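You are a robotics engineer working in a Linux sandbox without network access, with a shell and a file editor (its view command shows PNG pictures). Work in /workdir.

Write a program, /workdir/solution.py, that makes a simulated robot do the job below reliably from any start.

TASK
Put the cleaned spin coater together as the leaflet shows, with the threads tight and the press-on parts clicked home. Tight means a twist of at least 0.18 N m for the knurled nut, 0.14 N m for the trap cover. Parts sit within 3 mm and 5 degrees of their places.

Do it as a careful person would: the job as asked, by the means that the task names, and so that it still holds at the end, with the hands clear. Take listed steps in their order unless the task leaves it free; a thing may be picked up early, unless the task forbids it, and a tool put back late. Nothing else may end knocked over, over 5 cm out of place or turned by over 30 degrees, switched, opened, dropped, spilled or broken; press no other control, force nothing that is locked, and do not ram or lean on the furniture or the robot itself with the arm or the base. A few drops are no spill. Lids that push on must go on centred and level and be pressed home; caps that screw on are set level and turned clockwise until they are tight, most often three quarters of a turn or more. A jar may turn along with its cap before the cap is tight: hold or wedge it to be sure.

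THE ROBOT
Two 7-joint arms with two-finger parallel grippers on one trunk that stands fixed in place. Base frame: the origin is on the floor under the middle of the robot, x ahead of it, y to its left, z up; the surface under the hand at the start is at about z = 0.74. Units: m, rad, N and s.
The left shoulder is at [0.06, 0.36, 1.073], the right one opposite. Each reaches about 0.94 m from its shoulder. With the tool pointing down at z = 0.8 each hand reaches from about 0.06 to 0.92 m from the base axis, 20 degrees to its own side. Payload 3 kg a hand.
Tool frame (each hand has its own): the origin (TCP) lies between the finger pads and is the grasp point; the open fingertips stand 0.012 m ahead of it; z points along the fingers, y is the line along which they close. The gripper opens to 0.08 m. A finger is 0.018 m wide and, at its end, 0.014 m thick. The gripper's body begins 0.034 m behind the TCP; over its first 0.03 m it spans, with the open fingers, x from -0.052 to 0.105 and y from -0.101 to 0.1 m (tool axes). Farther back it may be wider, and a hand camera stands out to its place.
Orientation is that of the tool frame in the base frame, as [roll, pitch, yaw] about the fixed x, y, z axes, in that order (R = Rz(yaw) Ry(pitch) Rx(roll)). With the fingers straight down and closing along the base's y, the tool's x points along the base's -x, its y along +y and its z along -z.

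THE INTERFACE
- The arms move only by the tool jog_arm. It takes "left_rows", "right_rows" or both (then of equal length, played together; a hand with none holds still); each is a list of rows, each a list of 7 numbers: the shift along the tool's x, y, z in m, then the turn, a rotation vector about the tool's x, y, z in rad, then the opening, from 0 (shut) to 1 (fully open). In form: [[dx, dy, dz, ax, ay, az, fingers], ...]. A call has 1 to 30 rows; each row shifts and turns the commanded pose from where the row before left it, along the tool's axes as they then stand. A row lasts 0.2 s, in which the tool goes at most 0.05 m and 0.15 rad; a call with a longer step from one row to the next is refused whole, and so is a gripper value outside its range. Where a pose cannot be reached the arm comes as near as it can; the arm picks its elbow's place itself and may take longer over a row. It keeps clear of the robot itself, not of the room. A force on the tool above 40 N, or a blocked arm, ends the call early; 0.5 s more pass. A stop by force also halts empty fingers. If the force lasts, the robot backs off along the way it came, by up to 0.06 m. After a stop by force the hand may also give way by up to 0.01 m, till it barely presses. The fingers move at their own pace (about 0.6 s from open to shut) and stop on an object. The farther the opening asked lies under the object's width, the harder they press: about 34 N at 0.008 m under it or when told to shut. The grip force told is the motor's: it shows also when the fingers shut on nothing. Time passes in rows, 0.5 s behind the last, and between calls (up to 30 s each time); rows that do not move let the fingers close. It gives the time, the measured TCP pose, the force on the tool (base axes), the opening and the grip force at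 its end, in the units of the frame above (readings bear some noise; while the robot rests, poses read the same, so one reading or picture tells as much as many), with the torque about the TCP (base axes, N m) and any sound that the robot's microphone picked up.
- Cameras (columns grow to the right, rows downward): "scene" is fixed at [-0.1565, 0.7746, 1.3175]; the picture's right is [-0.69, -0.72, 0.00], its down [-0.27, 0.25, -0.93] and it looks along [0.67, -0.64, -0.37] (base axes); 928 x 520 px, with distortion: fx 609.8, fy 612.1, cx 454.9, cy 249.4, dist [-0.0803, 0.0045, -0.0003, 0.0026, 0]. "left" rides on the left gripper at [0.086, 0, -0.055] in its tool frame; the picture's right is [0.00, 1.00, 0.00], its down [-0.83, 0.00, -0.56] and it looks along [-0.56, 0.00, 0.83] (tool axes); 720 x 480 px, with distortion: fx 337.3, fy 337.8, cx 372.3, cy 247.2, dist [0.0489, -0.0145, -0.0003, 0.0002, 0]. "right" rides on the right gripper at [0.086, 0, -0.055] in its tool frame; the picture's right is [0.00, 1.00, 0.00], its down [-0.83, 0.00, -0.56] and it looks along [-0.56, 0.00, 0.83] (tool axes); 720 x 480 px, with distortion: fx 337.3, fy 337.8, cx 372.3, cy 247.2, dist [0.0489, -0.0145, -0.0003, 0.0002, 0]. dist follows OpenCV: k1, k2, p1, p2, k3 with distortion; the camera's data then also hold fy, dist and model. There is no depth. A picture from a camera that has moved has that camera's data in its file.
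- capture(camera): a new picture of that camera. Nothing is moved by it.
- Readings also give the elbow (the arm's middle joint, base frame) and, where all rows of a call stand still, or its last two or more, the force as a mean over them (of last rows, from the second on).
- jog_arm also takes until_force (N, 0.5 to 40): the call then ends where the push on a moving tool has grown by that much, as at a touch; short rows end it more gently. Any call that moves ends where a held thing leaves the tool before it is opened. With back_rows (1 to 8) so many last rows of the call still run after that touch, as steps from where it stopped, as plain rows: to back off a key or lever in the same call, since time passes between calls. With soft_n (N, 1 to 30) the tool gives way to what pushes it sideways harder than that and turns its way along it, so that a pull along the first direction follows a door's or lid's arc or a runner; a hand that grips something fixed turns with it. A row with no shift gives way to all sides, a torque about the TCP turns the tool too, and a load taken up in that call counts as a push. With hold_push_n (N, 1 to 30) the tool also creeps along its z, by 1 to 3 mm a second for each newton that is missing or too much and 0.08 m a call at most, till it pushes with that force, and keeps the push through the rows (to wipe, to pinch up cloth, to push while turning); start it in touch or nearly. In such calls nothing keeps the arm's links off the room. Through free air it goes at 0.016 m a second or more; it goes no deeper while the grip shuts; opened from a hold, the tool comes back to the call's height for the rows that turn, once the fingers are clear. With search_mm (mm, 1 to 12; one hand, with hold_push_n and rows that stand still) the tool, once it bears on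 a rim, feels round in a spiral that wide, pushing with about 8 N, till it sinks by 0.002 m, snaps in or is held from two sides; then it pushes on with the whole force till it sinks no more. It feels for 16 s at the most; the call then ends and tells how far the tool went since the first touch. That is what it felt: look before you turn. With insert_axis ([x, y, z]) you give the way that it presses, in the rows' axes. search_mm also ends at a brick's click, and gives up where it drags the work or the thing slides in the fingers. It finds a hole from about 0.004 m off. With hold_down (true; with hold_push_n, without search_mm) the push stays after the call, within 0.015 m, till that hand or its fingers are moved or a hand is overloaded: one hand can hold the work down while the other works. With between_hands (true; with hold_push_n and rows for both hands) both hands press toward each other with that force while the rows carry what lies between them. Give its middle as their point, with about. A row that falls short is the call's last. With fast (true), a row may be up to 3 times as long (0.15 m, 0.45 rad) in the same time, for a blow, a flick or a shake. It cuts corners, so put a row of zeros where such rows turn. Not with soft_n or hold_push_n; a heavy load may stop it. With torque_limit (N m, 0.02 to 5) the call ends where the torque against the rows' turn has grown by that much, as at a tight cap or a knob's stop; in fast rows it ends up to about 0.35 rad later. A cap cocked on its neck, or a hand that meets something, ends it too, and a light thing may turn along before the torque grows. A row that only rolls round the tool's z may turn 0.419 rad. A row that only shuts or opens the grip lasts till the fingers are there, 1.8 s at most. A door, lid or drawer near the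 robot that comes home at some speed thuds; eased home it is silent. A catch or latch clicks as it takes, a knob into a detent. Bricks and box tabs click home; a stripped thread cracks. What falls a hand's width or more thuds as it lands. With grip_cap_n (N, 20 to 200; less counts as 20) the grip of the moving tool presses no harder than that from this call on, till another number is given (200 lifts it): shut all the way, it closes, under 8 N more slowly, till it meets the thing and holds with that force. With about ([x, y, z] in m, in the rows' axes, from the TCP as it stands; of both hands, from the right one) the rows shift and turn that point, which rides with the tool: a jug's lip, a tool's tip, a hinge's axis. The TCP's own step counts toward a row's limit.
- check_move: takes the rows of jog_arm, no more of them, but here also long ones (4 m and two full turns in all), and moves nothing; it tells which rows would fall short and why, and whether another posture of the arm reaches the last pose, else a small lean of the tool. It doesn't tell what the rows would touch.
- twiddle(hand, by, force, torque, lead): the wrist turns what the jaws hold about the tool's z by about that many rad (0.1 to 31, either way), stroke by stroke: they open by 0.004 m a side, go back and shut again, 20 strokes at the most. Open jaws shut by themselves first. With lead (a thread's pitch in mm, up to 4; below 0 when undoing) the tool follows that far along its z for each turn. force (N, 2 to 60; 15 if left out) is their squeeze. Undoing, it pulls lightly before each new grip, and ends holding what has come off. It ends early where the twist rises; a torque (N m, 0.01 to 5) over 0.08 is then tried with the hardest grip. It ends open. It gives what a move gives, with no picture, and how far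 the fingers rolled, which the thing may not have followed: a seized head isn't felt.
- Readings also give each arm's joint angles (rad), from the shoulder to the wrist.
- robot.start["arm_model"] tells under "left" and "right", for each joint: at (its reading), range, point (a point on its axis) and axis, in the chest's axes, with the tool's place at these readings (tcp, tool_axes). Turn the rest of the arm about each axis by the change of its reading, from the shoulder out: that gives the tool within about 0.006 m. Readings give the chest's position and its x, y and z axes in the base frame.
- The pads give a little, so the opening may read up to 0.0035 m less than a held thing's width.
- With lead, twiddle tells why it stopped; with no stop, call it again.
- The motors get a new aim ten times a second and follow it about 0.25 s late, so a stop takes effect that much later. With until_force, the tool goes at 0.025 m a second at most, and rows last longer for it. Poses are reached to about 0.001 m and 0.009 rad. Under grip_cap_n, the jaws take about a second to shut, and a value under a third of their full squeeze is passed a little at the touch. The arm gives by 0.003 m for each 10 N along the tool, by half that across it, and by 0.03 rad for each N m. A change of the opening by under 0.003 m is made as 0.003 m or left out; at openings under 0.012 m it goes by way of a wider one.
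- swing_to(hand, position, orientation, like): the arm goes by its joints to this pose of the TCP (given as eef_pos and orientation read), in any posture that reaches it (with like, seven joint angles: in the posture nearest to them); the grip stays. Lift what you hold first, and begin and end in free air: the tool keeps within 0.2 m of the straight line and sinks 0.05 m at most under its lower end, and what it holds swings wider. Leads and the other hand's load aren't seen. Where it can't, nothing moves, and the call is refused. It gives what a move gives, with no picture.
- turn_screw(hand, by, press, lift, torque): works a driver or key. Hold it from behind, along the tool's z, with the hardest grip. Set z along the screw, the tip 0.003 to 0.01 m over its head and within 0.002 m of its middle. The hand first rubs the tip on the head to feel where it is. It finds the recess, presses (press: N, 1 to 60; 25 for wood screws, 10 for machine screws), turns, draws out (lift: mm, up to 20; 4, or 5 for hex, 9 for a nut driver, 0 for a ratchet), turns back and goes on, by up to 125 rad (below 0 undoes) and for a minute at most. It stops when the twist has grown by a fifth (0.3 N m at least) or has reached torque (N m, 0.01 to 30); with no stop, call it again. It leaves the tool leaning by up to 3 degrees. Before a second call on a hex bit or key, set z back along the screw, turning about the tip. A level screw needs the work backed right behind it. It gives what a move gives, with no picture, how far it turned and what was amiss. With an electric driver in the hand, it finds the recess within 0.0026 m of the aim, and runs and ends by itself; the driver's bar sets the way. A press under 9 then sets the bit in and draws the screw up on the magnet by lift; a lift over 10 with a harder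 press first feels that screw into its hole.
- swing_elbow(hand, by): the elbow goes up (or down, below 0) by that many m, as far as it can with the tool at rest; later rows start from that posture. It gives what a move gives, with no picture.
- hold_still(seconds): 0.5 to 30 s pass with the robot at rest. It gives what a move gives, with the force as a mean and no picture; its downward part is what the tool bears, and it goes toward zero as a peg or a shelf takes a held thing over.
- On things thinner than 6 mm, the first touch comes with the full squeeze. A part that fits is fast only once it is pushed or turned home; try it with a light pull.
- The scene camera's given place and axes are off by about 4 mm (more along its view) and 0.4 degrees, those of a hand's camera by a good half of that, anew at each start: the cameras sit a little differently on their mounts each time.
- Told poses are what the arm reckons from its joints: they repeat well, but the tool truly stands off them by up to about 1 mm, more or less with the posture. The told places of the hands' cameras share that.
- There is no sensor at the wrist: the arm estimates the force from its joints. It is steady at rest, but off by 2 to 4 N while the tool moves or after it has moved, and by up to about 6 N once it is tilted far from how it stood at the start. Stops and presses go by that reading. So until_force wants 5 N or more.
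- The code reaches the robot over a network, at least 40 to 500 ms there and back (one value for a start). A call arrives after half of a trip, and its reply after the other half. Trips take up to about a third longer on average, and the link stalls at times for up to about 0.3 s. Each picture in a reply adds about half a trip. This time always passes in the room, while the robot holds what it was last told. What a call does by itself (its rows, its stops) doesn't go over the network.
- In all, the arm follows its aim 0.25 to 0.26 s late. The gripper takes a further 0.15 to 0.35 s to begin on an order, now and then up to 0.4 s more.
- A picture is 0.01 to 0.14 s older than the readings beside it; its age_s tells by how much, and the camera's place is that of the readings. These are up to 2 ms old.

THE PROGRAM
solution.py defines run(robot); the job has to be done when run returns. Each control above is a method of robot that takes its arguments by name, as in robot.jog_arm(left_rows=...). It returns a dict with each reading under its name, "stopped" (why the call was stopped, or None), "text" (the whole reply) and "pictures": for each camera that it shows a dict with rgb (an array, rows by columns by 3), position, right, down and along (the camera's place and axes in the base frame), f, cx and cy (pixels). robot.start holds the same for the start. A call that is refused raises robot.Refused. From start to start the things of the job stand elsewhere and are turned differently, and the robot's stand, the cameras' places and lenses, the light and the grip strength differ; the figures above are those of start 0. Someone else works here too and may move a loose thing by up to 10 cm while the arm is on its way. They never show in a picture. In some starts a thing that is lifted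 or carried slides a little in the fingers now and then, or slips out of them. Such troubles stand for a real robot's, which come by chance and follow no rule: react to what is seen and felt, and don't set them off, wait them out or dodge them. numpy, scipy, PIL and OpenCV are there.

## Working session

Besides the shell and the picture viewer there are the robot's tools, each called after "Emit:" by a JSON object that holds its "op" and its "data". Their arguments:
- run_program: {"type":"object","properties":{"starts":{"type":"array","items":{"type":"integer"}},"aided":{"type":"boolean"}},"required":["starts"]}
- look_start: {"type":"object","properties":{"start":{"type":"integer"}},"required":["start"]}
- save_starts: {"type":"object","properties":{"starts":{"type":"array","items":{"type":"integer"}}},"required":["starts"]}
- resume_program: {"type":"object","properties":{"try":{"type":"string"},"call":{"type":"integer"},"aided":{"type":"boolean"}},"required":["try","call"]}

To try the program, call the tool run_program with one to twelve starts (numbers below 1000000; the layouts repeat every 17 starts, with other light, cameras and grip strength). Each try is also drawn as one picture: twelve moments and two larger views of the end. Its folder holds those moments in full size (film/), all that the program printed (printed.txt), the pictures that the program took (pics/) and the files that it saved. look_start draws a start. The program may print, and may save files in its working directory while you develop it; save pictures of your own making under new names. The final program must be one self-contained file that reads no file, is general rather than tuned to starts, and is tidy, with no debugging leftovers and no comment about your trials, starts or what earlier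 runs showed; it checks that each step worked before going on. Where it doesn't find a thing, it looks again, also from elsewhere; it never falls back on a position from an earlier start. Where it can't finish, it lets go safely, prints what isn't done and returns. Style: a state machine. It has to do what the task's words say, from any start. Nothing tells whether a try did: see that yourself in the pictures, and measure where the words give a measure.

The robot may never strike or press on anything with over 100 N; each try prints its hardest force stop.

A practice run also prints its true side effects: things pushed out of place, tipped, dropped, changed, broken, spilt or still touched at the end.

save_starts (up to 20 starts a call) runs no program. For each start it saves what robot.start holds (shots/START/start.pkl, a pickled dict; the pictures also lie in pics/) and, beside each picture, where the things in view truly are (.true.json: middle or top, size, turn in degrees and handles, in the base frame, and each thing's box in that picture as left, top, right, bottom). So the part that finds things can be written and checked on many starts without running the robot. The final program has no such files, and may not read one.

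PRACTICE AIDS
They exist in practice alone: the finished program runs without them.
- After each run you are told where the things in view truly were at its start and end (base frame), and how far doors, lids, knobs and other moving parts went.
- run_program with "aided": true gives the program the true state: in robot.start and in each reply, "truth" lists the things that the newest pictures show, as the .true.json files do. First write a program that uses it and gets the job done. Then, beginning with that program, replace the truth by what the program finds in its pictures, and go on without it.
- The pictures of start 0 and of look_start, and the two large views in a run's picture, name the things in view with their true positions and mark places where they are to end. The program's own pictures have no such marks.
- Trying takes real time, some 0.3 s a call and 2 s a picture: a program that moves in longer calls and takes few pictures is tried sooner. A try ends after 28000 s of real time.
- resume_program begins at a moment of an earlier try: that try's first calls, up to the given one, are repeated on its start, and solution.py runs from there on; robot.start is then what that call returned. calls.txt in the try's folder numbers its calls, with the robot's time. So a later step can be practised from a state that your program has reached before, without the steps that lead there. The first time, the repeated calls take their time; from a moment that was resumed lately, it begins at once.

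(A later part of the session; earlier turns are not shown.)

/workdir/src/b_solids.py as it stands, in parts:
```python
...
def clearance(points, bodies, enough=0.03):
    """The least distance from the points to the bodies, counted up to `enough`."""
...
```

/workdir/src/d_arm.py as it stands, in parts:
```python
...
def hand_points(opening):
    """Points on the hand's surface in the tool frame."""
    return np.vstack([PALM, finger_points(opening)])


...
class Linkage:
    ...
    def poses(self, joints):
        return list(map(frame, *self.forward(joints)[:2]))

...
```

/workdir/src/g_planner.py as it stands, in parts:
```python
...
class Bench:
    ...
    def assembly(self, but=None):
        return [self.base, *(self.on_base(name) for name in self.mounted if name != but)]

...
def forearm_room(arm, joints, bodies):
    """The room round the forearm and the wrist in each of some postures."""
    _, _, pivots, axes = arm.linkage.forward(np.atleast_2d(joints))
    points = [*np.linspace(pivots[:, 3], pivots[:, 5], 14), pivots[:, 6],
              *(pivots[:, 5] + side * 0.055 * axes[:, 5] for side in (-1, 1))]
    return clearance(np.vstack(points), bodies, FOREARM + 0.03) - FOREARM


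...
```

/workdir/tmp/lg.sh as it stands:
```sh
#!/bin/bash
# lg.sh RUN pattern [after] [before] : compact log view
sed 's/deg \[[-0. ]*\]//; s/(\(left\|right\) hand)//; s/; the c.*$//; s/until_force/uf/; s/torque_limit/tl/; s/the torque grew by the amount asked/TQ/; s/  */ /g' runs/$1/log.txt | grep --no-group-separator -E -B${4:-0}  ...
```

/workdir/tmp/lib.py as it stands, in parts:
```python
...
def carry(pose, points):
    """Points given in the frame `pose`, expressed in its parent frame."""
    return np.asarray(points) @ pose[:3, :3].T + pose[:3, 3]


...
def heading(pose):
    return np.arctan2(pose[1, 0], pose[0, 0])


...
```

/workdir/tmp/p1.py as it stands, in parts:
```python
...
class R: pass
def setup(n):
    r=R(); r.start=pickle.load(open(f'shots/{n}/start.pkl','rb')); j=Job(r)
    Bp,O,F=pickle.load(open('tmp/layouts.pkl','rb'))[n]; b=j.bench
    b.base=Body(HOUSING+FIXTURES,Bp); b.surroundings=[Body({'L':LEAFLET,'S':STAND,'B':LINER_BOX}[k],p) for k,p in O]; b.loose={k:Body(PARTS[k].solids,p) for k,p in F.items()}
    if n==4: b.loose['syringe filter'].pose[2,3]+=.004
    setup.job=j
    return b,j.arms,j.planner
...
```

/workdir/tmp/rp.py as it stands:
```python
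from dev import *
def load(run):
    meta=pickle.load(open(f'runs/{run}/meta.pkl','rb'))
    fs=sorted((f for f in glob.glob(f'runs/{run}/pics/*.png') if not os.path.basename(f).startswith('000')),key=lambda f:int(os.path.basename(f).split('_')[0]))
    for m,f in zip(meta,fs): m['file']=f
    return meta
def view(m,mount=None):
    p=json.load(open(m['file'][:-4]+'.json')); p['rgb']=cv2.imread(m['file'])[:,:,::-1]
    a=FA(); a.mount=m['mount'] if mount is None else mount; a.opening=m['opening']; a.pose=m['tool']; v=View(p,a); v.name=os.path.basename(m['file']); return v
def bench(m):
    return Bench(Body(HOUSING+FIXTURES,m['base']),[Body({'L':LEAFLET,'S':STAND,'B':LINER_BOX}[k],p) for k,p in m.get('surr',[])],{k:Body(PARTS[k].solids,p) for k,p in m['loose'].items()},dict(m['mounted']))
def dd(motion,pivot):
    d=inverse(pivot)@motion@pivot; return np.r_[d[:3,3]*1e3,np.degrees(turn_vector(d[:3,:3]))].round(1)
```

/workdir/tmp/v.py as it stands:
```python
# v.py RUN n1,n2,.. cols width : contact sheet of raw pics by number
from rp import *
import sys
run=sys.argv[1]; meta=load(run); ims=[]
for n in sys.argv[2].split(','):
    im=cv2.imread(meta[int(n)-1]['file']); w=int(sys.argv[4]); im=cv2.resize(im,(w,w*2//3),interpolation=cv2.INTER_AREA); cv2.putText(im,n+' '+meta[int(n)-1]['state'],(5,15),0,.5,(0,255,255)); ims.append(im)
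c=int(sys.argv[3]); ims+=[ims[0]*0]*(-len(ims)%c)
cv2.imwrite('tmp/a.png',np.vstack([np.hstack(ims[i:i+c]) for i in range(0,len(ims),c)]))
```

Emit:
{"op": "run_program", "data": {"starts": [68,71,78,80,83,36,62,39]}}

```text
start 68: the program ran to its end; ended at 2170 s after 1167 calls; force stops 0; side effects: none; picture: runs/022_start68/film.png
truly, at the start (base frame, m): coater base middle [0.66, 0.009, 0.842], turned -87.0 degrees; catch bowl middle [0.722, 0.237, 0.761], turned 0.0 degrees; spindle guard middle [0.679, -0.286, 0.746], turned -167.0 degrees; fragment adapter middle [0.366, -0.317, 0.745], turned 141.0 degrees; splash ring middle [0.818, 0.442, 0.759], turned 104.0 degrees; coater lid middle [0.553, 0.436, 0.753], turned -6.0 degrees; post sleeve middle [0.504, -0.436, 0.769], turned 83.0 degrees; dispense arm middle [0.856, 0.097, 0.748], turned 138.0 degrees; syringe filter middle [0.796, -0.191, 0.762], turned 36.0 degrees; bronze element middle [0.793, -0.421, 0.752], turned -33.0 degrees; waste jar middle [0.67, -0.194, 0.765], turned -28.0 degrees; medium chuck middle [0.804, -0.064, 0.751], turned 144.0 degrees; small chuck middle [0.746, -0.561, 0.751], turned 58.0 degrees; large chuck middle [0.599, -0.303, 0.751], turned 81.0 degrees; knurled nut middle [0.647, -0.498, 0.748], turned 7.0 degrees; resist syringe middle [0.482, -0.171, 0.751], turned -161.0 degrees
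truly, at the end (base frame, m): coater base middle [0.648, 0.087, 0.842], turned -87.0 degrees; catch bowl middle [0.645, 0.144, 0.824], turned 82.0 degrees; splash ring middle [0.645, 0.144, 0.857], turned 96.0 degrees; coater lid middle [0.645, 0.143, 0.884], turned -45.0 degrees; post sleeve middle [0.65, 0.04, 0.882], turned -164.0 degrees; dispense arm middle [0.647, 0.092, 0.919], turned -88.0 degrees; syringe filter middle [0.646, 0.144, 0.924], turned 83.0 degrees; waste jar middle [0.641, -0.024, 0.828], turned -16.0 degrees; medium chuck middle [0.712, 0.043, 0.814], turned -68.0 degrees; small chuck middle [0.59, 0.037, 0.814], turned -78.0 degrees; knurled nut middle [0.65, 0.04, 0.935], turned 35.0 degrees; resist syringe middle [0.415, -0.003, 0.751], turned -41.0 degrees; syringe head middle [0.6, -0.232, 0.751], turned -119.0 degrees; trap cover middle [0.71, -0.021, 0.824], turned -82.0 degrees; vent cap middle [0.641, -0.024, 0.853], turned -46.0 degrees; speed knob middle [0.586, -0.026, 0.814], turned 173.0 degrees
resist syringe: the base does not show where it was
resist syringe: the base does not show where it was
resist syringe: the base does not show where it was
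resist syringe: the base does not show where it was
resist syringe: the base does not show where it was
resist syringe: the base does not show where it was
resist syringe: the base does not show where it was
resist syringe: the base does not show where it was
resist syringe: the base does not show where it was
Not done: resist syringe, syringe head.

start 71: the program ran to its end; ended at 1990 s after 1103 calls; force stops 1, the hardest at 343 N; side effects: none; picture: runs/022_start71/film.png
truly, at the start (base frame, m): coater base middle [0.856, -0.218, 0.842], turned -15.0 degrees; catch bowl middle [0.466, -0.179, 0.761], turned 89.0 degrees; spindle guard middle [0.61, -0.014, 0.746], turned -78.0 degrees; fragment adapter middle [0.843, 0.033, 0.745], turned 43.0 degrees; splash ring middle [0.53, -0.331, 0.759], turned 90.0 degrees; coater lid middle [0.693, -0.416, 0.753], turned -100.0 degrees; post sleeve middle [0.681, 0.268, 0.769], turned 11.0 degrees; dispense arm middle [0.49, -0.452, 0.748], turned -23.0 degrees; syringe filter middle [0.684, -0.042, 0.762], turned 40.0 degrees; bronze element middle [0.605, 0.097, 0.752], turned 94.0 degrees; waste jar middle [0.69, 0.414, 0.765], turned 0.0 degrees; medium chuck middle [0.748, 0.367, 0.751], turned -77.0 degrees; small chuck middle [0.612, 0.302, 0.751], turned -176.0 degrees; large chuck middle [0.482, -0.056, 0.751], turned -39.0 degrees; knurled nut middle [0.603, 0.242, 0.748], turned 135.0 degrees; resist syringe middle [0.527, 0.085, 0.751], turned 170.0 degrees
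truly, at the end (base frame, m): coater base middle [0.764, -0.212, 0.842], turned -12.0 degrees; catch bowl middle [0.707, -0.201, 0.824], turned 137.0 degrees; splash ring middle [0.707, -0.202, 0.857], turned 117.0 degrees; coater lid middle [0.707, -0.203, 0.884], turned -81.0 degrees; post sleeve middle [0.681, 0.268, 0.769], turned 11.0 degrees; dispense arm middle [0.49, -0.452, 0.748], turned -23.0 degrees; syringe filter middle [0.684, -0.042, 0.762], turned 40.0 degrees; bronze element middle [0.605, 0.097, 0.752], turned 94.0 degrees; waste jar middle [0.69, 0.414, 0.765], turned 0.0 degrees; medium chuck middle [0.748, 0.367, 0.751], turned -77.0 degrees; small chuck middle [0.612, 0.302, 0.751], turned -176.0 degrees; knurled nut middle [0.603, 0.242, 0.748], turned 135.0 degrees; resist syringe middle [0.527, 0.085, 0.751], turned 170.0 degrees; syringe head middle [0.726, 0.201, 0.751], turned -151.0 degrees; trap cover middle [0.579, 0.368, 0.761], turned 71.0 degrees; vent cap middle [0.818, 0.216, 0.749], turned -47.0 degrees
speed knob: it does not lie between the fingers
speed knob: stopped (right hand): the force on the tool passed its limit at 343 N (the readings are from after the stop); the commanded pose is now the measured one
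speed knob: there is no free way for the arm
speed knob: there is no free way for the arm
speed knob: there is no free way for the arm
speed knob: there is no free way for the arm
speed knob: there is no free way for the arm
speed knob: there is no free way for the arm
speed knob: there is no free way for the arm
Not done: speed knob, waste jar, bronze element, vent cap, trap cover, small chuck, medium chuck, post sleeve, dispense arm, knurled nut, syringe filter, resist syringe, syringe head.

start 78: the program ran to its end; ended at 1284 s after 818 calls; force stops 1, the hardest at 40 N; side effects: none; picture: runs/022_start78/film.png
truly, at the start (base frame, m): coater base middle [0.585, 0.091, 0.842], turned -90.0 degrees; catch bowl middle [0.511, 0.315, 0.761], turned -177.0 degrees; spindle guard middle [0.388, -0.035, 0.746], turned 171.0 degrees; fragment adapter middle [0.754, 0.036, 0.745], turned 98.0 degrees; splash ring middle [0.899, 0.376, 0.759], turned -78.0 degrees; coater lid middle [0.447, 0.532, 0.753], turned 61.0 degrees; post sleeve middle [0.612, -0.234, 0.769], turned 48.0 degrees; dispense arm middle [0.569, 0.522, 0.748], turned -64.0 degrees; syringe filter middle [0.586, -0.153, 0.762], turned -158.0 degrees; bronze element middle [0.456, -0.457, 0.752], turned -77.0 degrees; waste jar middle [0.539, -0.26, 0.765], turned -3.0 degrees; medium chuck middle [0.686, -0.332, 0.751], turned 151.0 degrees; small chuck middle [0.571, -0.352, 0.751], turned -66.0 degrees; large chuck middle [0.4, 0.123, 0.751], turned -127.0 degrees; knurled nut middle [0.472, -0.236, 0.748], turned -40.0 degrees; resist syringe middle [0.508, -0.128, 0.751], turned -35.0 degrees
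truly, at the end (base frame, m): coater base middle [0.585, 0.091, 0.842], turned -90.0 degrees; catch bowl middle [0.584, 0.149, 0.824], turned 52.0 degrees; splash ring middle [0.584, 0.148, 0.857], turned -20.0 degrees; coater lid middle [0.585, 0.148, 0.884], turned 11.0 degrees; post sleeve middle [0.585, 0.043, 0.882], turned 117.0 degrees; dispense arm middle [0.586, 0.096, 0.919], turned -91.0 degrees; syringe filter middle [0.586, 0.149, 0.923], turned -175.0 degrees; waste jar middle [0.574, -0.019, 0.828], turned 96.0 degrees; medium chuck middle [0.647, 0.044, 0.814], turned 101.0 degrees; small chuck middle [0.525, 0.043, 0.814], turned 132.0 degrees; knurled nut middle [0.585, 0.044, 0.935], turned -38.0 degrees; resist syringe middle [0.586, 0.149, 0.974], turned 50.0 degrees; syringe head middle [0.586, 0.149, 1.014], turned -94.0 degrees; trap cover middle [0.643, -0.019, 0.824], turned -65.0 degrees; vent cap middle [0.574, -0.019, 0.853], turned -37.0 degrees; speed knob middle [0.519, -0.019, 0.814], turned 169.0 degrees
fragment adapter: stopped in row 4 (left hand): the held thing left the tool; the commanded pose is now the measured one
The spin coater is put together.

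start 80: the program ran to its end; ended at 1877 s after 1036 calls; force stops 0; side effects: none; picture: runs/022_start80/film.png
truly, at the start (base frame, m): coater base middle [0.459, 0.113, 0.842], turned -63.0 degrees; catch bowl middle [0.533, 0.417, 0.761], turned -94.0 degrees; spindle guard middle [0.523, -0.108, 0.746], turned 12.0 degrees; fragment adapter middle [0.622, -0.206, 0.745], turned 107.0 degrees; splash ring middle [0.725, 0.396, 0.759], turned 120.0 degrees; coater lid middle [0.461, 0.567, 0.753], turned 18.0 degrees; post sleeve middle [0.561, -0.345, 0.769], turned 171.0 degrees; dispense arm middle [0.626, 0.552, 0.748], turned -179.0 degrees; syringe filter middle [0.747, 0.123, 0.762], turned -93.0 degrees; bronze element middle [0.643, 0.163, 0.752], turned 138.0 degrees; waste jar middle [0.685, 0.043, 0.765], turned 41.0 degrees; medium chuck middle [0.674, 0.111, 0.751], turned -29.0 degrees; small chuck middle [0.686, -0.219, 0.751], turned 66.0 degrees; large chuck middle [0.381, -0.39, 0.751], turned -3.0 degrees; knurled nut middle [0.427, -0.163, 0.748], turned 172.0 degrees; resist syringe middle [0.758, -0.247, 0.751], turned 172.0 degrees
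truly, at the end (base frame, m): coater base middle [0.428, 0.175, 0.842], turned -63.0 degrees; catch bowl middle [0.402, 0.227, 0.824], turned -49.0 degrees; splash ring middle [0.403, 0.226, 0.857], turned 137.0 degrees; coater lid middle [0.403, 0.225, 0.884], turned -26.0 degrees; post sleeve middle [0.561, -0.345, 0.769], turned 171.0 degrees; dispense arm middle [0.626, 0.552, 0.748], turned -179.0 degrees; syringe filter middle [0.747, 0.123, 0.762], turned -93.0 degrees; waste jar middle [0.466, 0.071, 0.828], turned 27.0 degrees; medium chuck middle [0.674, 0.111, 0.751], turned -29.0 degrees; small chuck middle [0.56, -0.061, 0.747], turned 90.0 degrees; knurled nut middle [0.427, -0.163, 0.748], turned 172.0 degrees; resist syringe middle [0.758, -0.247, 0.751], turned 172.0 degrees; syringe head middle [0.517, -0.185, 0.751], turned -116.0 degrees; trap cover middle [0.529, 0.103, 0.824], turned -14.0 degrees; vent cap middle [0.466, 0.071, 0.853], turned 93.0 degrees; speed knob middle [0.418, 0.047, 0.814], turned 49.0 degrees
large chuck: stopped in row 5 (right hand): the held thing left the tool; the commanded pose is now the measured one
small chuck: stopped (right hand): the held thing left the tool; the commanded pose is now the measured one
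small chuck: it does not go in
small chuck: it does not go in
small chuck: it does not go in
small chuck: it does not go in
small chuck: there is no way to put it in as it is held
small chuck: stopped in row 5 (right hand): the held thing left the tool; the commanded pose is now the measured one
Not done: small chuck, medium chuck, post sleeve, dispense arm, knurled nut, syringe filter, resist syringe, syringe head.

start 83: the program ran to its end; ended at 1789 s after 1041 calls; force stops 0; side effects: none; picture: runs/022_start83/film.png
truly, at the start (base frame, m): coater base middle [0.463, 0.091, 0.842], turned 5.0 degrees; catch bowl middle [0.555, 0.281, 0.761], turned -90.0 degrees; spindle guard middle [0.59, -0.26, 0.746], turned -146.0 degrees; fragment adapter middle [0.667, -0.132, 0.745], turned 9.0 degrees; splash ring middle [0.798, 0.288, 0.759], turned -93.0 degrees; coater lid middle [0.468, 0.438, 0.753], turned -44.0 degrees; post sleeve middle [0.659, -0.303, 0.769], turned -52.0 degrees; dispense arm middle [0.693, 0.447, 0.748], turned 8.0 degrees; syringe filter middle [0.848, 0.057, 0.762], turned 72.0 degrees; bronze element middle [0.601, -0.057, 0.752], turned -143.0 degrees; waste jar middle [0.563, -0.398, 0.765], turned 4.0 degrees; medium chuck middle [0.7, -0.453, 0.751], turned -102.0 degrees; small chuck middle [0.483, -0.156, 0.751], turned 110.0 degrees; large chuck middle [0.764, -0.019, 0.751], turned -109.0 degrees; knurled nut middle [0.416, -0.097, 0.748], turned 158.0 degrees; resist syringe middle [0.512, -0.095, 0.751], turned -8.0 degrees
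truly, at the end (base frame, m): coater base middle [0.463, 0.091, 0.842], turned 5.0 degrees; catch bowl middle [0.405, 0.086, 0.824], turned -145.0 degrees; splash ring middle [0.405, 0.086, 0.857], turned -128.0 degrees; coater lid middle [0.405, 0.086, 0.884], turned -99.0 degrees; post sleeve middle [0.51, 0.094, 0.882], turned -8.0 degrees; dispense arm middle [0.457, 0.092, 0.919], turned 3.0 degrees; syringe filter middle [0.404, 0.089, 0.923], turned -73.0 degrees; waste jar middle [0.573, 0.088, 0.828], turned 49.0 degrees; medium chuck middle [0.505, 0.157, 0.814], turned -47.0 degrees; small chuck middle [0.515, 0.034, 0.814], turned -175.0 degrees; knurled nut middle [0.51, 0.095, 0.935], turned 121.0 degrees; resist syringe middle [0.404, 0.089, 0.974], turned -114.0 degrees; syringe head middle [0.404, 0.089, 1.014], turned 159.0 degrees; trap cover middle [0.568, 0.157, 0.824], turned -121.0 degrees; vent cap middle [0.573, 0.088, 0.853], turned -60.0 degrees; speed knob middle [0.578, 0.034, 0.814], turned 150.0 degrees
large chuck: stopped in row 5 (right hand): the held thing left the tool; the commanded pose is now the measured one
syringe filter: it does not go in
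syringe filter: it does not go in
syringe filter: it does not go in
resist syringe: stopped (left hand): the held thing left the tool; the commanded pose is now the measured one
The spin coater is put together.

start 36: the program ran to its end; ended at 3156 s after 1824 calls; force stops 4, the hardest at 47 N; side effects: none; picture: runs/022_start36/film.png
truly, at the start (base frame, m): coater base middle [0.597, 0.159, 0.842], turned -94.0 degrees; catch bowl middle [0.577, 0.428, 0.761], turned -126.0 degrees; spindle guard middle [0.445, -0.064, 0.746], turned 63.0 degrees; fragment adapter middle [0.391, 0.161, 0.745], turned 59.0 degrees; splash ring middle [0.855, 0.271, 0.759], turned 45.0 degrees; coater lid middle [0.528, 0.63, 0.753], turned 158.0 degrees; post sleeve middle [0.655, -0.23, 0.769], turned -13.0 degrees; dispense arm middle [0.718, 0.528, 0.748], turned 105.0 degrees; syringe filter middle [0.672, -0.066, 0.762], turned -59.0 degrees; bronze element middle [0.729, 0.009, 0.752], turned -117.0 degrees; waste jar middle [0.648, -0.133, 0.765], turned -30.0 degrees; medium chuck middle [0.682, -0.412, 0.751], turned -172.0 degrees; small chuck middle [0.462, -0.307, 0.751], turned 51.0 degrees; large chuck middle [0.373, -0.246, 0.751], turned -125.0 degrees; knurled nut middle [0.512, -0.117, 0.748], turned -74.0 degrees; resist syringe middle [0.528, -0.204, 0.751], turned -18.0 degrees
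truly, at the end (base frame, m): coater base middle [0.598, 0.159, 0.842], turned -94.0 degrees; catch bowl middle [0.602, 0.216, 0.824], turned -87.0 degrees; splash ring middle [0.602, 0.216, 0.857], turned 40.0 degrees; coater lid middle [0.603, 0.217, 0.884], turned 114.0 degrees; post sleeve middle [0.595, 0.112, 0.882], turned 82.0 degrees; dispense arm middle [0.6, 0.164, 0.919], turned -96.0 degrees; syringe filter middle [0.605, 0.216, 0.923], turned -97.0 degrees; waste jar middle [0.578, 0.051, 0.828], turned 47.0 degrees; medium chuck middle [0.656, 0.107, 0.814], turned 145.0 degrees; small chuck middle [0.534, 0.117, 0.814], turned -114.0 degrees; resist syringe middle [0.605, 0.216, 0.974], turned 58.0 degrees; syringe head middle [0.476, 0.124, 0.751], turned 170.0 degrees; trap cover middle [0.648, 0.045, 0.824], turned 159.0 degrees; vent cap middle [0.578, 0.051, 0.853], turned 64.0 degrees; speed knob middle [0.524, 0.054, 0.814], turned 58.0 degrees; lamp bezel middle [0.56, -0.755, 0.748], turned -90.0 degrees
catch bowl: stopped in row 5 (left hand): the held thing left the tool; the commanded pose is now the measured one
spindle guard: it is not where it was seen
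large chuck: stopped (left hand): the held thing left the tool; the commanded pose is now the measured one
dispense arm: it does not go in
syringe head: stopped in row 3 (left hand): the held thing left the tool; the commanded pose is now the measured one
syringe head: there is no way to take it
syringe head: there is no way to take it
syringe head: there is no way to take it
syringe head: there is no way to take it
syringe head: there is no way to take it
syringe head: there is no way to take it
Not done: syringe head.

start 62: the program ran to its end; ended at 1860 s after 971 calls; force stops 0; side effects: none; picture: runs/022_start62/film.png
truly, at the start (base frame, m): coater base middle [0.585, 0.141, 0.842], turned -90.0 degrees; catch bowl middle [0.546, 0.393, 0.761], turned -81.0 degrees; spindle guard middle [0.37, 0.104, 0.746], turned -80.0 degrees; fragment adapter middle [0.626, -0.108, 0.745], turned -95.0 degrees; splash ring middle [0.762, 0.381, 0.759], turned 176.0 degrees; coater lid middle [0.538, 0.565, 0.753], turned 173.0 degrees; post sleeve middle [0.493, -0.177, 0.769], turned 111.0 degrees; dispense arm middle [0.79, 0.526, 0.748], turned -160.0 degrees; syringe filter middle [0.652, -0.297, 0.762], turned 44.0 degrees; bronze element middle [0.622, -0.241, 0.752], turned -87.0 degrees; waste jar middle [0.455, -0.266, 0.765], turned -114.0 degrees; medium chuck middle [0.77, -0.037, 0.751], turned -29.0 degrees; small chuck middle [0.549, -0.428, 0.751], turned 171.0 degrees; large chuck middle [0.56, -0.225, 0.751], turned -55.0 degrees; knurled nut middle [0.545, -0.061, 0.748], turned 78.0 degrees; resist syringe middle [0.707, -0.402, 0.751], turned 141.0 degrees
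truly, at the end (base frame, m): coater base middle [0.585, 0.141, 0.842], turned -90.0 degrees; catch bowl middle [0.586, 0.199, 0.824], turned -61.0 degrees; splash ring middle [0.585, 0.199, 0.857], turned 166.0 degrees; coater lid middle [0.586, 0.199, 0.884], turned 133.0 degrees; post sleeve middle [0.585, 0.094, 0.882], turned -169.0 degrees; dispense arm middle [0.585, 0.146, 0.919], turned -90.0 degrees; syringe filter middle [0.585, 0.199, 0.923], turned 102.0 degrees; waste jar middle [0.573, 0.031, 0.828], turned -53.0 degrees; medium chuck middle [0.647, 0.094, 0.814], turned 151.0 degrees; small chuck middle [0.525, 0.093, 0.814], turned 31.0 degrees; knurled nut middle [0.585, 0.094, 0.935], turned 56.0 degrees; resist syringe middle [0.537, -0.144, 0.751], turned 121.0 degrees; syringe head middle [0.387, -0.176, 0.751], turned -136.0 degrees; trap cover middle [0.643, 0.031, 0.824], turned -76.0 degrees; vent cap middle [0.573, 0.031, 0.853], turned 33.0 degrees; speed knob middle [0.519, 0.031, 0.814], turned -12.0 degrees
resist syringe: the base does not show where it was
resist syringe: the base does not show where it was
resist syringe: the base does not show where it was
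resist syringe: the base does not show where it was
resist syringe: the base does not show where it was
resist syringe: the base does not show where it was
resist syringe: the base does not show where it was
resist syringe: the base does not show where it was
resist syringe: the base does not show where it was
Not done: resist syringe, syringe head.

start 39: the program ran to its end; ended at 1425 s after 896 calls; force stops 0; side effects: none; picture: runs/022_start39/film.png
truly, at the start (base frame, m): coater base middle [0.538, 0.104, 0.842], turned 175.0 degrees; catch bowl middle [0.46, 0.333, 0.761], turned -50.0 degrees; spindle guard middle [0.52, -0.047, 0.746], turned -166.0 degrees; fragment adapter middle [0.331, -0.109, 0.745], turned -146.0 degrees; splash ring middle [0.84, 0.296, 0.759], turned 159.0 degrees; coater lid middle [0.405, 0.522, 0.753], turned -112.0 degrees; post sleeve middle [0.776, -0.333, 0.769], turned -151.0 degrees; dispense arm middle [0.671, 0.321, 0.748], turned 61.0 degrees; syringe filter middle [0.574, -0.285, 0.762], turned 9.0 degrees; bronze element middle [0.791, -0.263, 0.752], turned 150.0 degrees; waste jar middle [0.693, -0.208, 0.765], turned -99.0 degrees; medium chuck middle [0.624, -0.204, 0.751], turned 168.0 degrees; small chuck middle [0.485, -0.181, 0.751], turned 172.0 degrees; large chuck middle [0.554, -0.182, 0.751], turned 101.0 degrees; knurled nut middle [0.477, -0.409, 0.748], turned 167.0 degrees; resist syringe middle [0.562, -0.358, 0.751], turned 16.0 degrees
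truly, at the end (base frame, m): coater base middle [0.538, 0.104, 0.842], turned 175.0 degrees; catch bowl middle [0.596, 0.099, 0.824], turned -73.0 degrees; splash ring middle [0.596, 0.1, 0.857], turned 130.0 degrees; coater lid middle [0.595, 0.1, 0.884], turned -156.0 degrees; post sleeve middle [0.49, 0.108, 0.882], turned -100.0 degrees; dispense arm middle [0.543, 0.104, 0.919], turned 176.0 degrees; syringe filter middle [0.596, 0.1, 0.923], turned -23.0 degrees; waste jar middle [0.43, 0.125, 0.828], turned -4.0 degrees; medium chuck middle [0.486, 0.046, 0.814], turned -167.0 degrees; small chuck middle [0.496, 0.167, 0.814], turned 168.0 degrees; knurled nut middle [0.491, 0.108, 0.935], turned -160.0 degrees; resist syringe middle [0.596, 0.1, 0.974], turned 81.0 degrees; syringe head middle [0.596, 0.1, 1.014], turned 60.0 degrees; trap cover middle [0.423, 0.056, 0.824], turned -127.0 degrees; vent cap middle [0.43, 0.125, 0.853], turned -156.0 degrees; speed knob middle [0.434, 0.179, 0.814], turned 175.0 degrees
catch bowl: it is not where it was seen
dispense arm: it does not go in
resist syringe: stopped (right hand): the held thing left the tool; the commanded pose is now the measured one
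The spin coater is put together.
```

```bash
cd /workdir; W=200 tmp/lg.sh 022_start71 'SHOVE|shove' 6 | head -40; echo ....; W=220 tmp/lg.sh 022_start71 'between the fingers' 22 12; tail -12 runs/022_start71/calls.txt | cut -c1-200
```

```text
 shove right [-154.7 40.9 0. ] op 22.0 room 6.7
SHOVE catch bowl t=209 call=113 pic=33
 fit refit_base d [ 0.9 -1. -0.4] deg [0. 0. 0.1] sup 0.64 n 707
 play {'uf': 8.0} 6 F [ 1.3 -0.3 0.9] Mz 0.13 op 21.9 
 play {'uf': 36} 34 F [ 1.1 -0.8 -0.3] Mz -0.13 op 21.9 row 7 : TOUCH; the 
SURVEY catch bowl t=237 call=124 pic=34
 fit refit_base d [-0.8 -1.6 -0.2] deg [0. 0. 0.2] sup 0.61 n 15208
FIND catch bowl t=322 call=186 pic=52
 shove right [-154.9 39.9 0. ] op 22.0 room 6.7
SHOVE catch bowl t=414 call=219 pic=62
 fit refit_base d [ 0.6 -0.6 -0.4] deg [0. 0. 0.1] sup 0.66 n 701
 play {'uf': 8.0} 6 F [ 1.6 -0.9 1.4] Mz 0.12 op 21.9 
 play {'uf': 36} 34 F [ 0.7 -0.1 0.2] Mz -0.02 op 21.9 row 8 : TOUCH; the 
SURVEY catch bowl t=447 call=230 pic=63
 fit refit_base d [-0.2 -3.1 -0.2] deg [0. 0. 0.6] sup 0.61 n 13175
FIND catch bowl t=529 call=292 pic=81
 shove right [-136. 33.3 0. ] op 22.0 room 6.7
SHOVE catch bowl t=582 call=307 pic=86
 fit refit_base d [ 0.7 -0. -0.1] sup 0.67 n 707
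 play {'uf': 8.0} 6 F [2.3 0. 2.2] Mz -0.01 op 21.9 
 play {'uf': 36} 30 F [ 1. 0.6 -0.1] Mz -0.04 op 21.9 row 9 : TOUCH; the 
SURVEY catch bowl t=608 call=315 pic=87
 fit refit_base d [-0.5 -3. -0.2] deg [0. 0. 0.4] sup 0.61 n 14634
FIND catch bowl t=692 call=377 pic=105
 shove right [-116.7 27.8 0. ] op 22.0 room 6.7
SHOVE catch bowl t=745 call=392 pic=110
 fit refit_base d [ 0.5 -0.4 -0.4] deg [0. 0. 0.1] sup 0.66 n 704
 play {'uf': 8.0} 7 F [ 1.9 -0.4 2.5] Mz 0.07 op 22.5 
 play {'uf': 36} 26 F [ 8.1 0.1 -0.7] Mz -0.06 op 19.8 row 13 : TOUCH; the 
SURVEY catch bowl t=772 call=400 pic=111
 fit refit_base d [-0.1 -4.1 -0.5] deg [0. 0. 0.5] sup 0.61 n 15442
FIND catch bowl t=856 call=462 pic=129
 shove right [-97.5 22.2 0. ] op 22.0 room 6.7
SHOVE catch bowl t=909 call=477 pic=134
 fit refit_base d [ 0.4 -0.1 -0.4] deg [0. 0. 0.1] sup 0.66 n 703
 play {'uf': 8.0} 7 F [ 1.2 -1.5 1.9] Mz 0.16 op 21.6 
 play {'uf': 36} 22 F [ 6.3 0.2 -1. ] Mz -0.09 op 22.1 row 10 : TOUCH; the 
SURVEY catch bowl t=935 call=485 pic=135
 fit refit_base d [ 1.2 -3.3 -0.2] deg [0. 0. 0.4] sup 0.62 n 13020
FIND catch bowl t=1016 call=547 pic=153
....
RELEASE lid t=1285 call=691 pic=187
INSPECT lid t=1288 call=693 pic=187
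 fit refit_base d [-0.1 -0.3 -0.1] deg [0. 0. 0.1] sup 0.66 n 921
 fit refit d [-0.3 0.3 0. ] sup 0.69 n 289
 mounted lid [-0.6 0.2 0.1] 
CHOOSE lid t=1288 call=694 pic=188
 plan right tilt -25 room 6.5 speed knob final True q [ 0.8 1. 0.2 1.3 0.4 0.8 -1.5] cpu 5
APPROACH speed knob t=1288 call=694 pic=188
 fit refit d [-1.2 -0.1 0. ] sup 0.68 n 78
GRASP speed knob t=1298 call=697 pic=189
 play {'uf': 8.0} 7 F [ 1.7 -2.7 0.5] Mz 0.23 op 33.4 
 fit refit d [-0. -0. 0.1] sup 0.52 n 108
 !!NOTE speed knob grasp it does not lie between the fingers
RECOVER speed knob t=1302 call=700 pic=190
 play {'uf': 25} 3 F [ 1.6 -0.9 -1.3] Mz -0.09 op 33.4 
SURVEY speed knob t=1306 call=702 pic=190
 MOVE ERR 595.7 mm 1255 mrad swing [ 0.3 0.6 0.1 1.8 0.2 1.1 -1. ] clock: 1309.4 left_eef_pos: [0.3396, 0.5814, 1.0787] left_orientation: [-3.14, -0.005, 3.141] left_ft_force: [-2.0, 2.0, -0.5] left_torque: [-0.08, -0.14
 swing 3 dt 2.1 dq 1.6 off 1.19 [ 0.8 1. 0.2 1.3 0.3 0.8 -1.4] [ 0.3 0.6 0.1 1.8 0.2 1.1 -1. ] [-0.7 -0.6 -0. 2.6 -0. 1.1 -0.7] 
 !!NOTE speed knob survey stopped : the force on the tool passed its limit at 343 N (the readings are from after the stop)
RECOVER speed knob t=1309 call=704 pic=190
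 play {'uf': 25} 3 F [ 0.6 -0.1 -0.3] Mz -0.03 op 33.4 
SURVEY speed knob t=1313 call=706 pic=190
 fit refit_base d [ 0.3 -2.2 -0.1] deg [0. 0. 0.8] sup 0.61 n 16868
FIND speed knob t=1398 call=769 pic=208
 rest speed knob [538.4 321.6 748.3] tilt 0 like 0.77
 rss 372 cpu 749
 missing ['speed knob'] 3 base [ 763.4 -212.8 739.9] -11.3
SEEK speed knob t=1398 call=769 pic=208
 rest speed knob [538.2 322.9 748.4] tilt 0 like 0.71
SEEK speed knob t=1447 call=787 pic=213
CHOOSE speed knob t=1447 call=787 pic=213
 plan left tilt 0 room 7.0 speed knob final False q [ 0.1 0.3 0. 2.5 -0. 0.4 -0.1] cpu 5
APPROACH speed knob t=1447 call=787 pic=213
 fit refit d [-0.3 0.2 0. ] sup 0.75 n 92
GRASP speed knob t=1458 call=790 pic=214
1092 1971.8 s swing_to
1093 1973.1 s jog_arm
1094 1973.4 s capture
1095 1976.2 s swing_to
1096 1977.4 s jog_arm
1097 1977.7 s capture
1098 1980.3 s swing_to
1099 1981.5 s jog_arm
1100 1981.8 s capture
1101 1987.7 s swing_to
1102 1989.0 s jog_arm
1103 1989.9 s jog_arm
```

View /workdir/runs/022_start71/film.png

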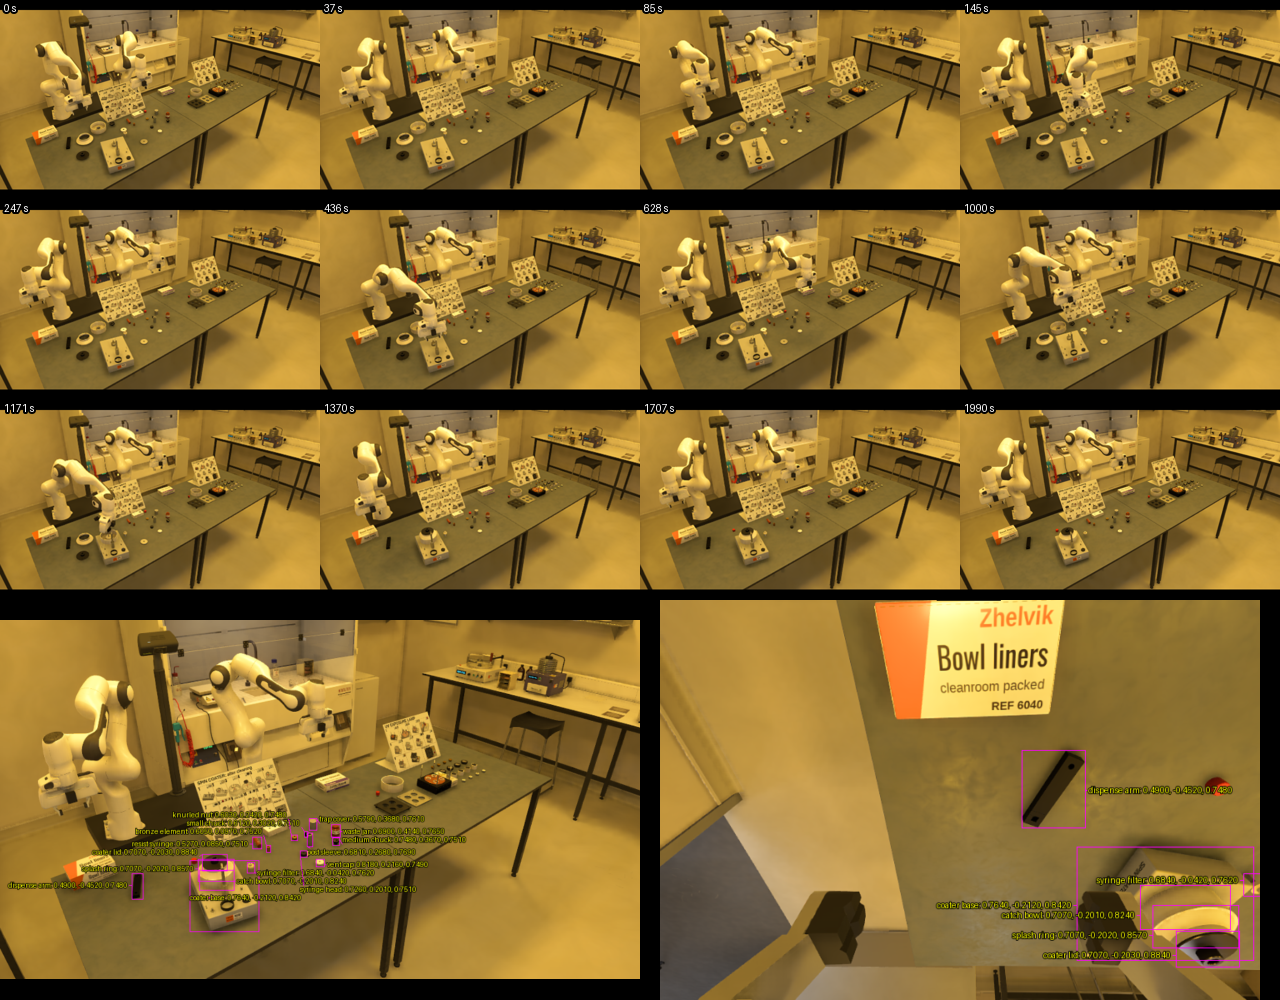

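```bash
cd /workdir; grep -n "MOVE ERR" -A1 runs/022_start71/log.txt | cut -c1-900 | head -3; sed -n 700,707p runs/022_start71/calls.txt; ls runs/022_start71; cat > tmp/t1.py <<'EOF'
from rp import *
import p1
M=load('022_start71'); m=M[189]; b=bench(m); _,arms,_=p1.setup(3); R=arms[1]
for k,p in m['surr']: print(k,p[:3,3],np.degrees(heading(p)))
print(m['tool'].round(3))
q0=np.array([0.8,1.,0.2,1.3,0.3,0.8,-1.4]); q1=np.array([-0.7,-0.6,-0.,2.6,-0.,1.1,-0.7])
for q in list(np.linspace(q0,q1,9))+[np.array([0.3,0.6,0.1,1.8,0.2,1.1,-1.])]:
    P=R.linkage.poses(q[None])[0]; pts=carry(P,hand_points(.033))
    print(q,P[:3,3],[round(clearance(pts,[x],.2)*1e3) for x in b.surroundings+b.assembly()[:1]],round(forearm_room(R,q,b.surroundings)*1e3))
EOF
python3 tmp/t1.py; python3 tmp/v.py 022_start71 189,190 2 600
```

```text
257:    MOVE ERR 595.7 mm 1255 mrad swing [ 0.3  0.6  0.1  1.8  0.2  1.1 -1. ] clock: 1309.4 left_eef_pos: [0.3396, 0.5814, 1.0787] left_orientation: [-3.14, -0.005, 3.141] left_ft_force: [-2.0, 2.0, -0.5] left_torque: [-0.08, -0.14, 0.04] left_opening: 0.08 left_gripper_force: 0.1 left_joint angles: [-0.665, -0.609, -0.002, 2.628, -0.003, 1.126, -0.665] left_elbow: [-0.029, 0.29, 1.379] right_eef_pos: [0.6027, -0.0912, 0.8633] right_orientation: [2.77, 0.004, -1.937] right_
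258-    swing 3 dt 2.1 dq 1.6 off 1.19 [ 0.8  1.   0.2  1.3  0.3  0.8 -1.4] [ 0.3  0.6  0.1  1.8  0.2  1.1 -1. ] [-0.7 -0.6 -0.   2.6 -0.   1.1 -0.7] 
700 1302.3 s capture
701 1303.5 s jog_arm
702 1305.9 s jog_arm
703 1307.3 s jog_arm
704 1309.4 s swing_to
705 1310.4 s jog_arm
706 1312.8 s jog_arm
707 1314.1 s jog_arm
calls.txt
film
film.png
log.txt
meta.pkl
pics
printed.txt
solution.py
L [0.43 0.14 0.74] 179.95300938735966
S [0.49 0.21 0.74] 89.98109110147492
B [ 0.3  -0.58  0.74] 91.89935991318174
[[ 0.45 -0.87 -0.21  0.49]
 [-0.79 -0.49  0.37  0.3 ]
 [-0.42 -0.   -0.91  0.76]
 [ 0.    0.    0.    1.  ]]
[ 0.8  1.   0.2  1.3  0.3  0.8 -1.4] [0.47 0.28 0.79] [4, 21, 200, 200] 30
[ 0.61  0.8   0.18  1.46  0.26  0.84 -1.31] [0.57 0.17 0.86] [120, 87, 200, 173] 30
[ 0.43  0.6   0.15  1.62  0.22  0.88 -1.22] [0.64 0.04 0.92] [200, 200, 200, 137] 30
[ 0.24  0.4   0.12  1.79  0.19  0.91 -1.14] [ 0.67 -0.11  0.98] [200, 200, 200, 96] 30
[ 0.05  0.2   0.1   1.95  0.15  0.95 -1.05] [ 0.66 -0.25  1.02] [200, 200, 200, 139] 30
[-0.14  0.    0.08  2.11  0.11  0.99 -0.96] [ 0.61 -0.38  1.06] [200, 200, 200, 200] 30
[-0.32 -0.2   0.05  2.28  0.08  1.03 -0.88] [ 0.54 -0.48  1.08] [200, 200, 200, 200] 30
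[-0.51 -0.4   0.02  2.44  0.04  1.06 -0.79] [ 0.44 -0.56  1.09] [200, 200, 200, 200] 30
[-0.7 -0.6 -0.   2.6 -0.   1.1 -0.7] [ 0.34 -0.6   1.09] [200, 200, 200, 200] 30
[ 0.3  0.6  0.1  1.8  0.2  1.1 -1. ] [ 0.58 -0.1   0.84] [150, 200, 200, 27] 30
```

View /workdir/tmp/a.png

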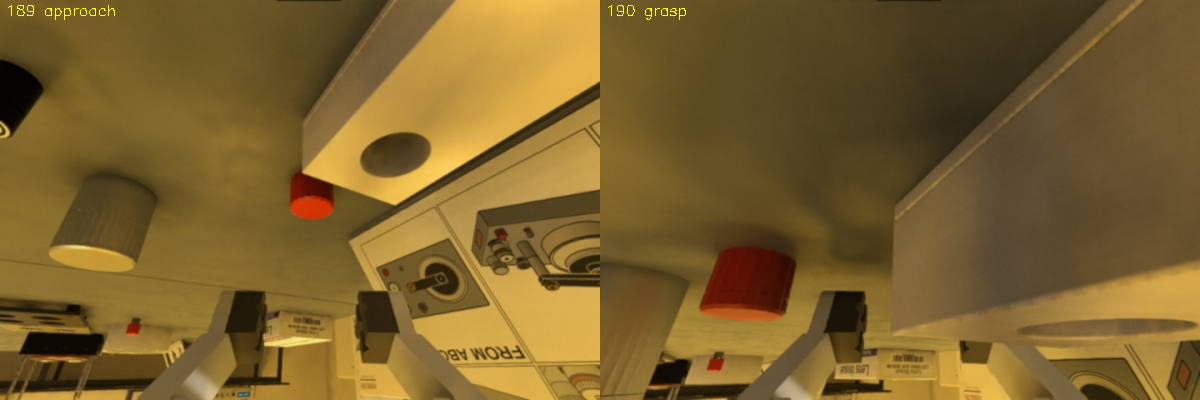

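```bash
cd /workdir; W=200 tmp/lg.sh 022_start71 'no free way' 0 14 | head -24; echo; W=170 tmp/lg.sh 022_start68 'does not show' 0 12 | head -30
```

```text
 play {'uf': 8.0} 4 foot -0.2 off [-398.4 78.6] F [-2.1 1.7 1.5] Mz -0.17 op 23.0 row 4 : TOUCH
RELEASE speed knob t=1477 call=803 pic=217
INSPECT speed knob t=1480 call=805 pic=217
 mounted lid [-0.6 0.2 0.1] 
CHOOSE speed knob t=1480 call=805 pic=217
 plan right tilt 0 room 7.0 speed knob final True q [ 0.3 0.2 0. 2.6 0. 0.3 -0.4] cpu 0
APPROACH speed knob t=1480 call=805 pic=217
 fit refit d [ 0.2 -1.5 0. ] sup 0.71 n 92
GRASP speed knob t=1492 call=811 pic=218
 play {'uf': 8.0} 7 F [ 0.9 -0.5 1.7] Mz 0.23 op 33.6 
 fit refit d [-0. -0.1 0.2] sup 0.69 n 184
 fit refit d [ 0.6 -0.3 0. ] sup 0.60 n 44
 hold [-0.6 -0.1 15.9] op 23.0 gf 30.1
BRING speed knob t=1501 call=817 pic=220
 !!NOTE speed knob bring there is no free way for the arm
 missing ['speed knob'] 3 base [ 763.3 -213. 739.9] -11.2
SEEK speed knob t=1596 call=889 pic=239
 rest speed knob [ 459.8 -220. 748.6] tilt 0 like 0.72
SEEK speed knob t=1639 call=904 pic=244
CHOOSE speed knob t=1639 call=904 pic=244
 plan right tilt 0 room 7.0 speed knob final True q [ 0.3 0.2 -0. 2.6 0. 0.3 -0.4] cpu 0
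APPROACH speed knob t=1639 call=904 pic=244
 fit refit d [0.1 0.4 0. ] sup 0.70 n 92
GRASP speed knob t=1646 call=907 pic=245

CHOOSE syringe filter t=1548 call=835 pic=174
 plan right tilt 15 room 7.0 resist syringe final True q [0.4 0.4 0. 2.2 0. 0.8 0.1] cpu 3
APPROACH resist syringe t=1548 call=835 pic=174
 fit refit d [0.4 0.2 0. ] deg [0. 0. 0.2] sup 0.56 n 348
GRASP resist syringe t=1559 call=839 pic=175
 play {'uf': 8.0} 7 F [0.8 0.6 2.7] Mz 0.28 op 31.6 
 fit refit d [-0.1 0. 0.5] deg [ 0. 0. -0.1] sup 0.55 n 678
 fit refit d [0.8 0.4 0. ] deg [0. 0. 0.3] sup 0.60 n 215
 hold [44.1 0.1 14.8] op 20.8 gf 28.7
BRING resist syringe t=1568 call=846 pic=177
 fit has_slid d [-0. -0.6 0.3] sup 0.52 n 216
 fit refit_base d [0. 0. 0.] sup 0.00 n 0
 !!NOTE resist syringe bring the base does not show where it was
RECOVER resist syringe t=1576 call=850 pic=178
BRING resist syringe t=1578 call=851 pic=178
 fit has_slid d [ 0. -0.1 -0.1] sup 0.43 n 210
 fit refit_base d [0. 0. 0.] sup 0.00 n 0
 !!NOTE resist syringe bring the base does not show where it was
RECOVER resist syringe t=1580 call=854 pic=179
BRING resist syringe t=1582 call=855 pic=179
 fit has_slid d [ 0. -0.4 0.6] sup 0.53 n 215
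 fit refit_base d [0. 0. 0.] sup 0.00 n 0
 !!NOTE resist syringe bring the base does not show where it was
CHOOSE resist syringe t=1738 call=945 pic=204
 plan right tilt 15 room 7.0 resist syringe final True q [ 0.8 0.5 -0. 2.1 -0. 0.8 -0.1] cpu 3
APPROACH resist syringe t=1738 call=945 pic=204
 fit refit d [-0.2 -0.3 0. ] sup 0.53 n 348
GRASP resist syringe t=1760 call=948 pic=205
 play {'uf': 8.0} 7 F [-0.2 -0.2 0.6] Mz 0.08 op 31.6 
 fit refit d [-0.1 0.2 0.6] deg [ 0. 0. -0.1] sup 0.52 n 680
```

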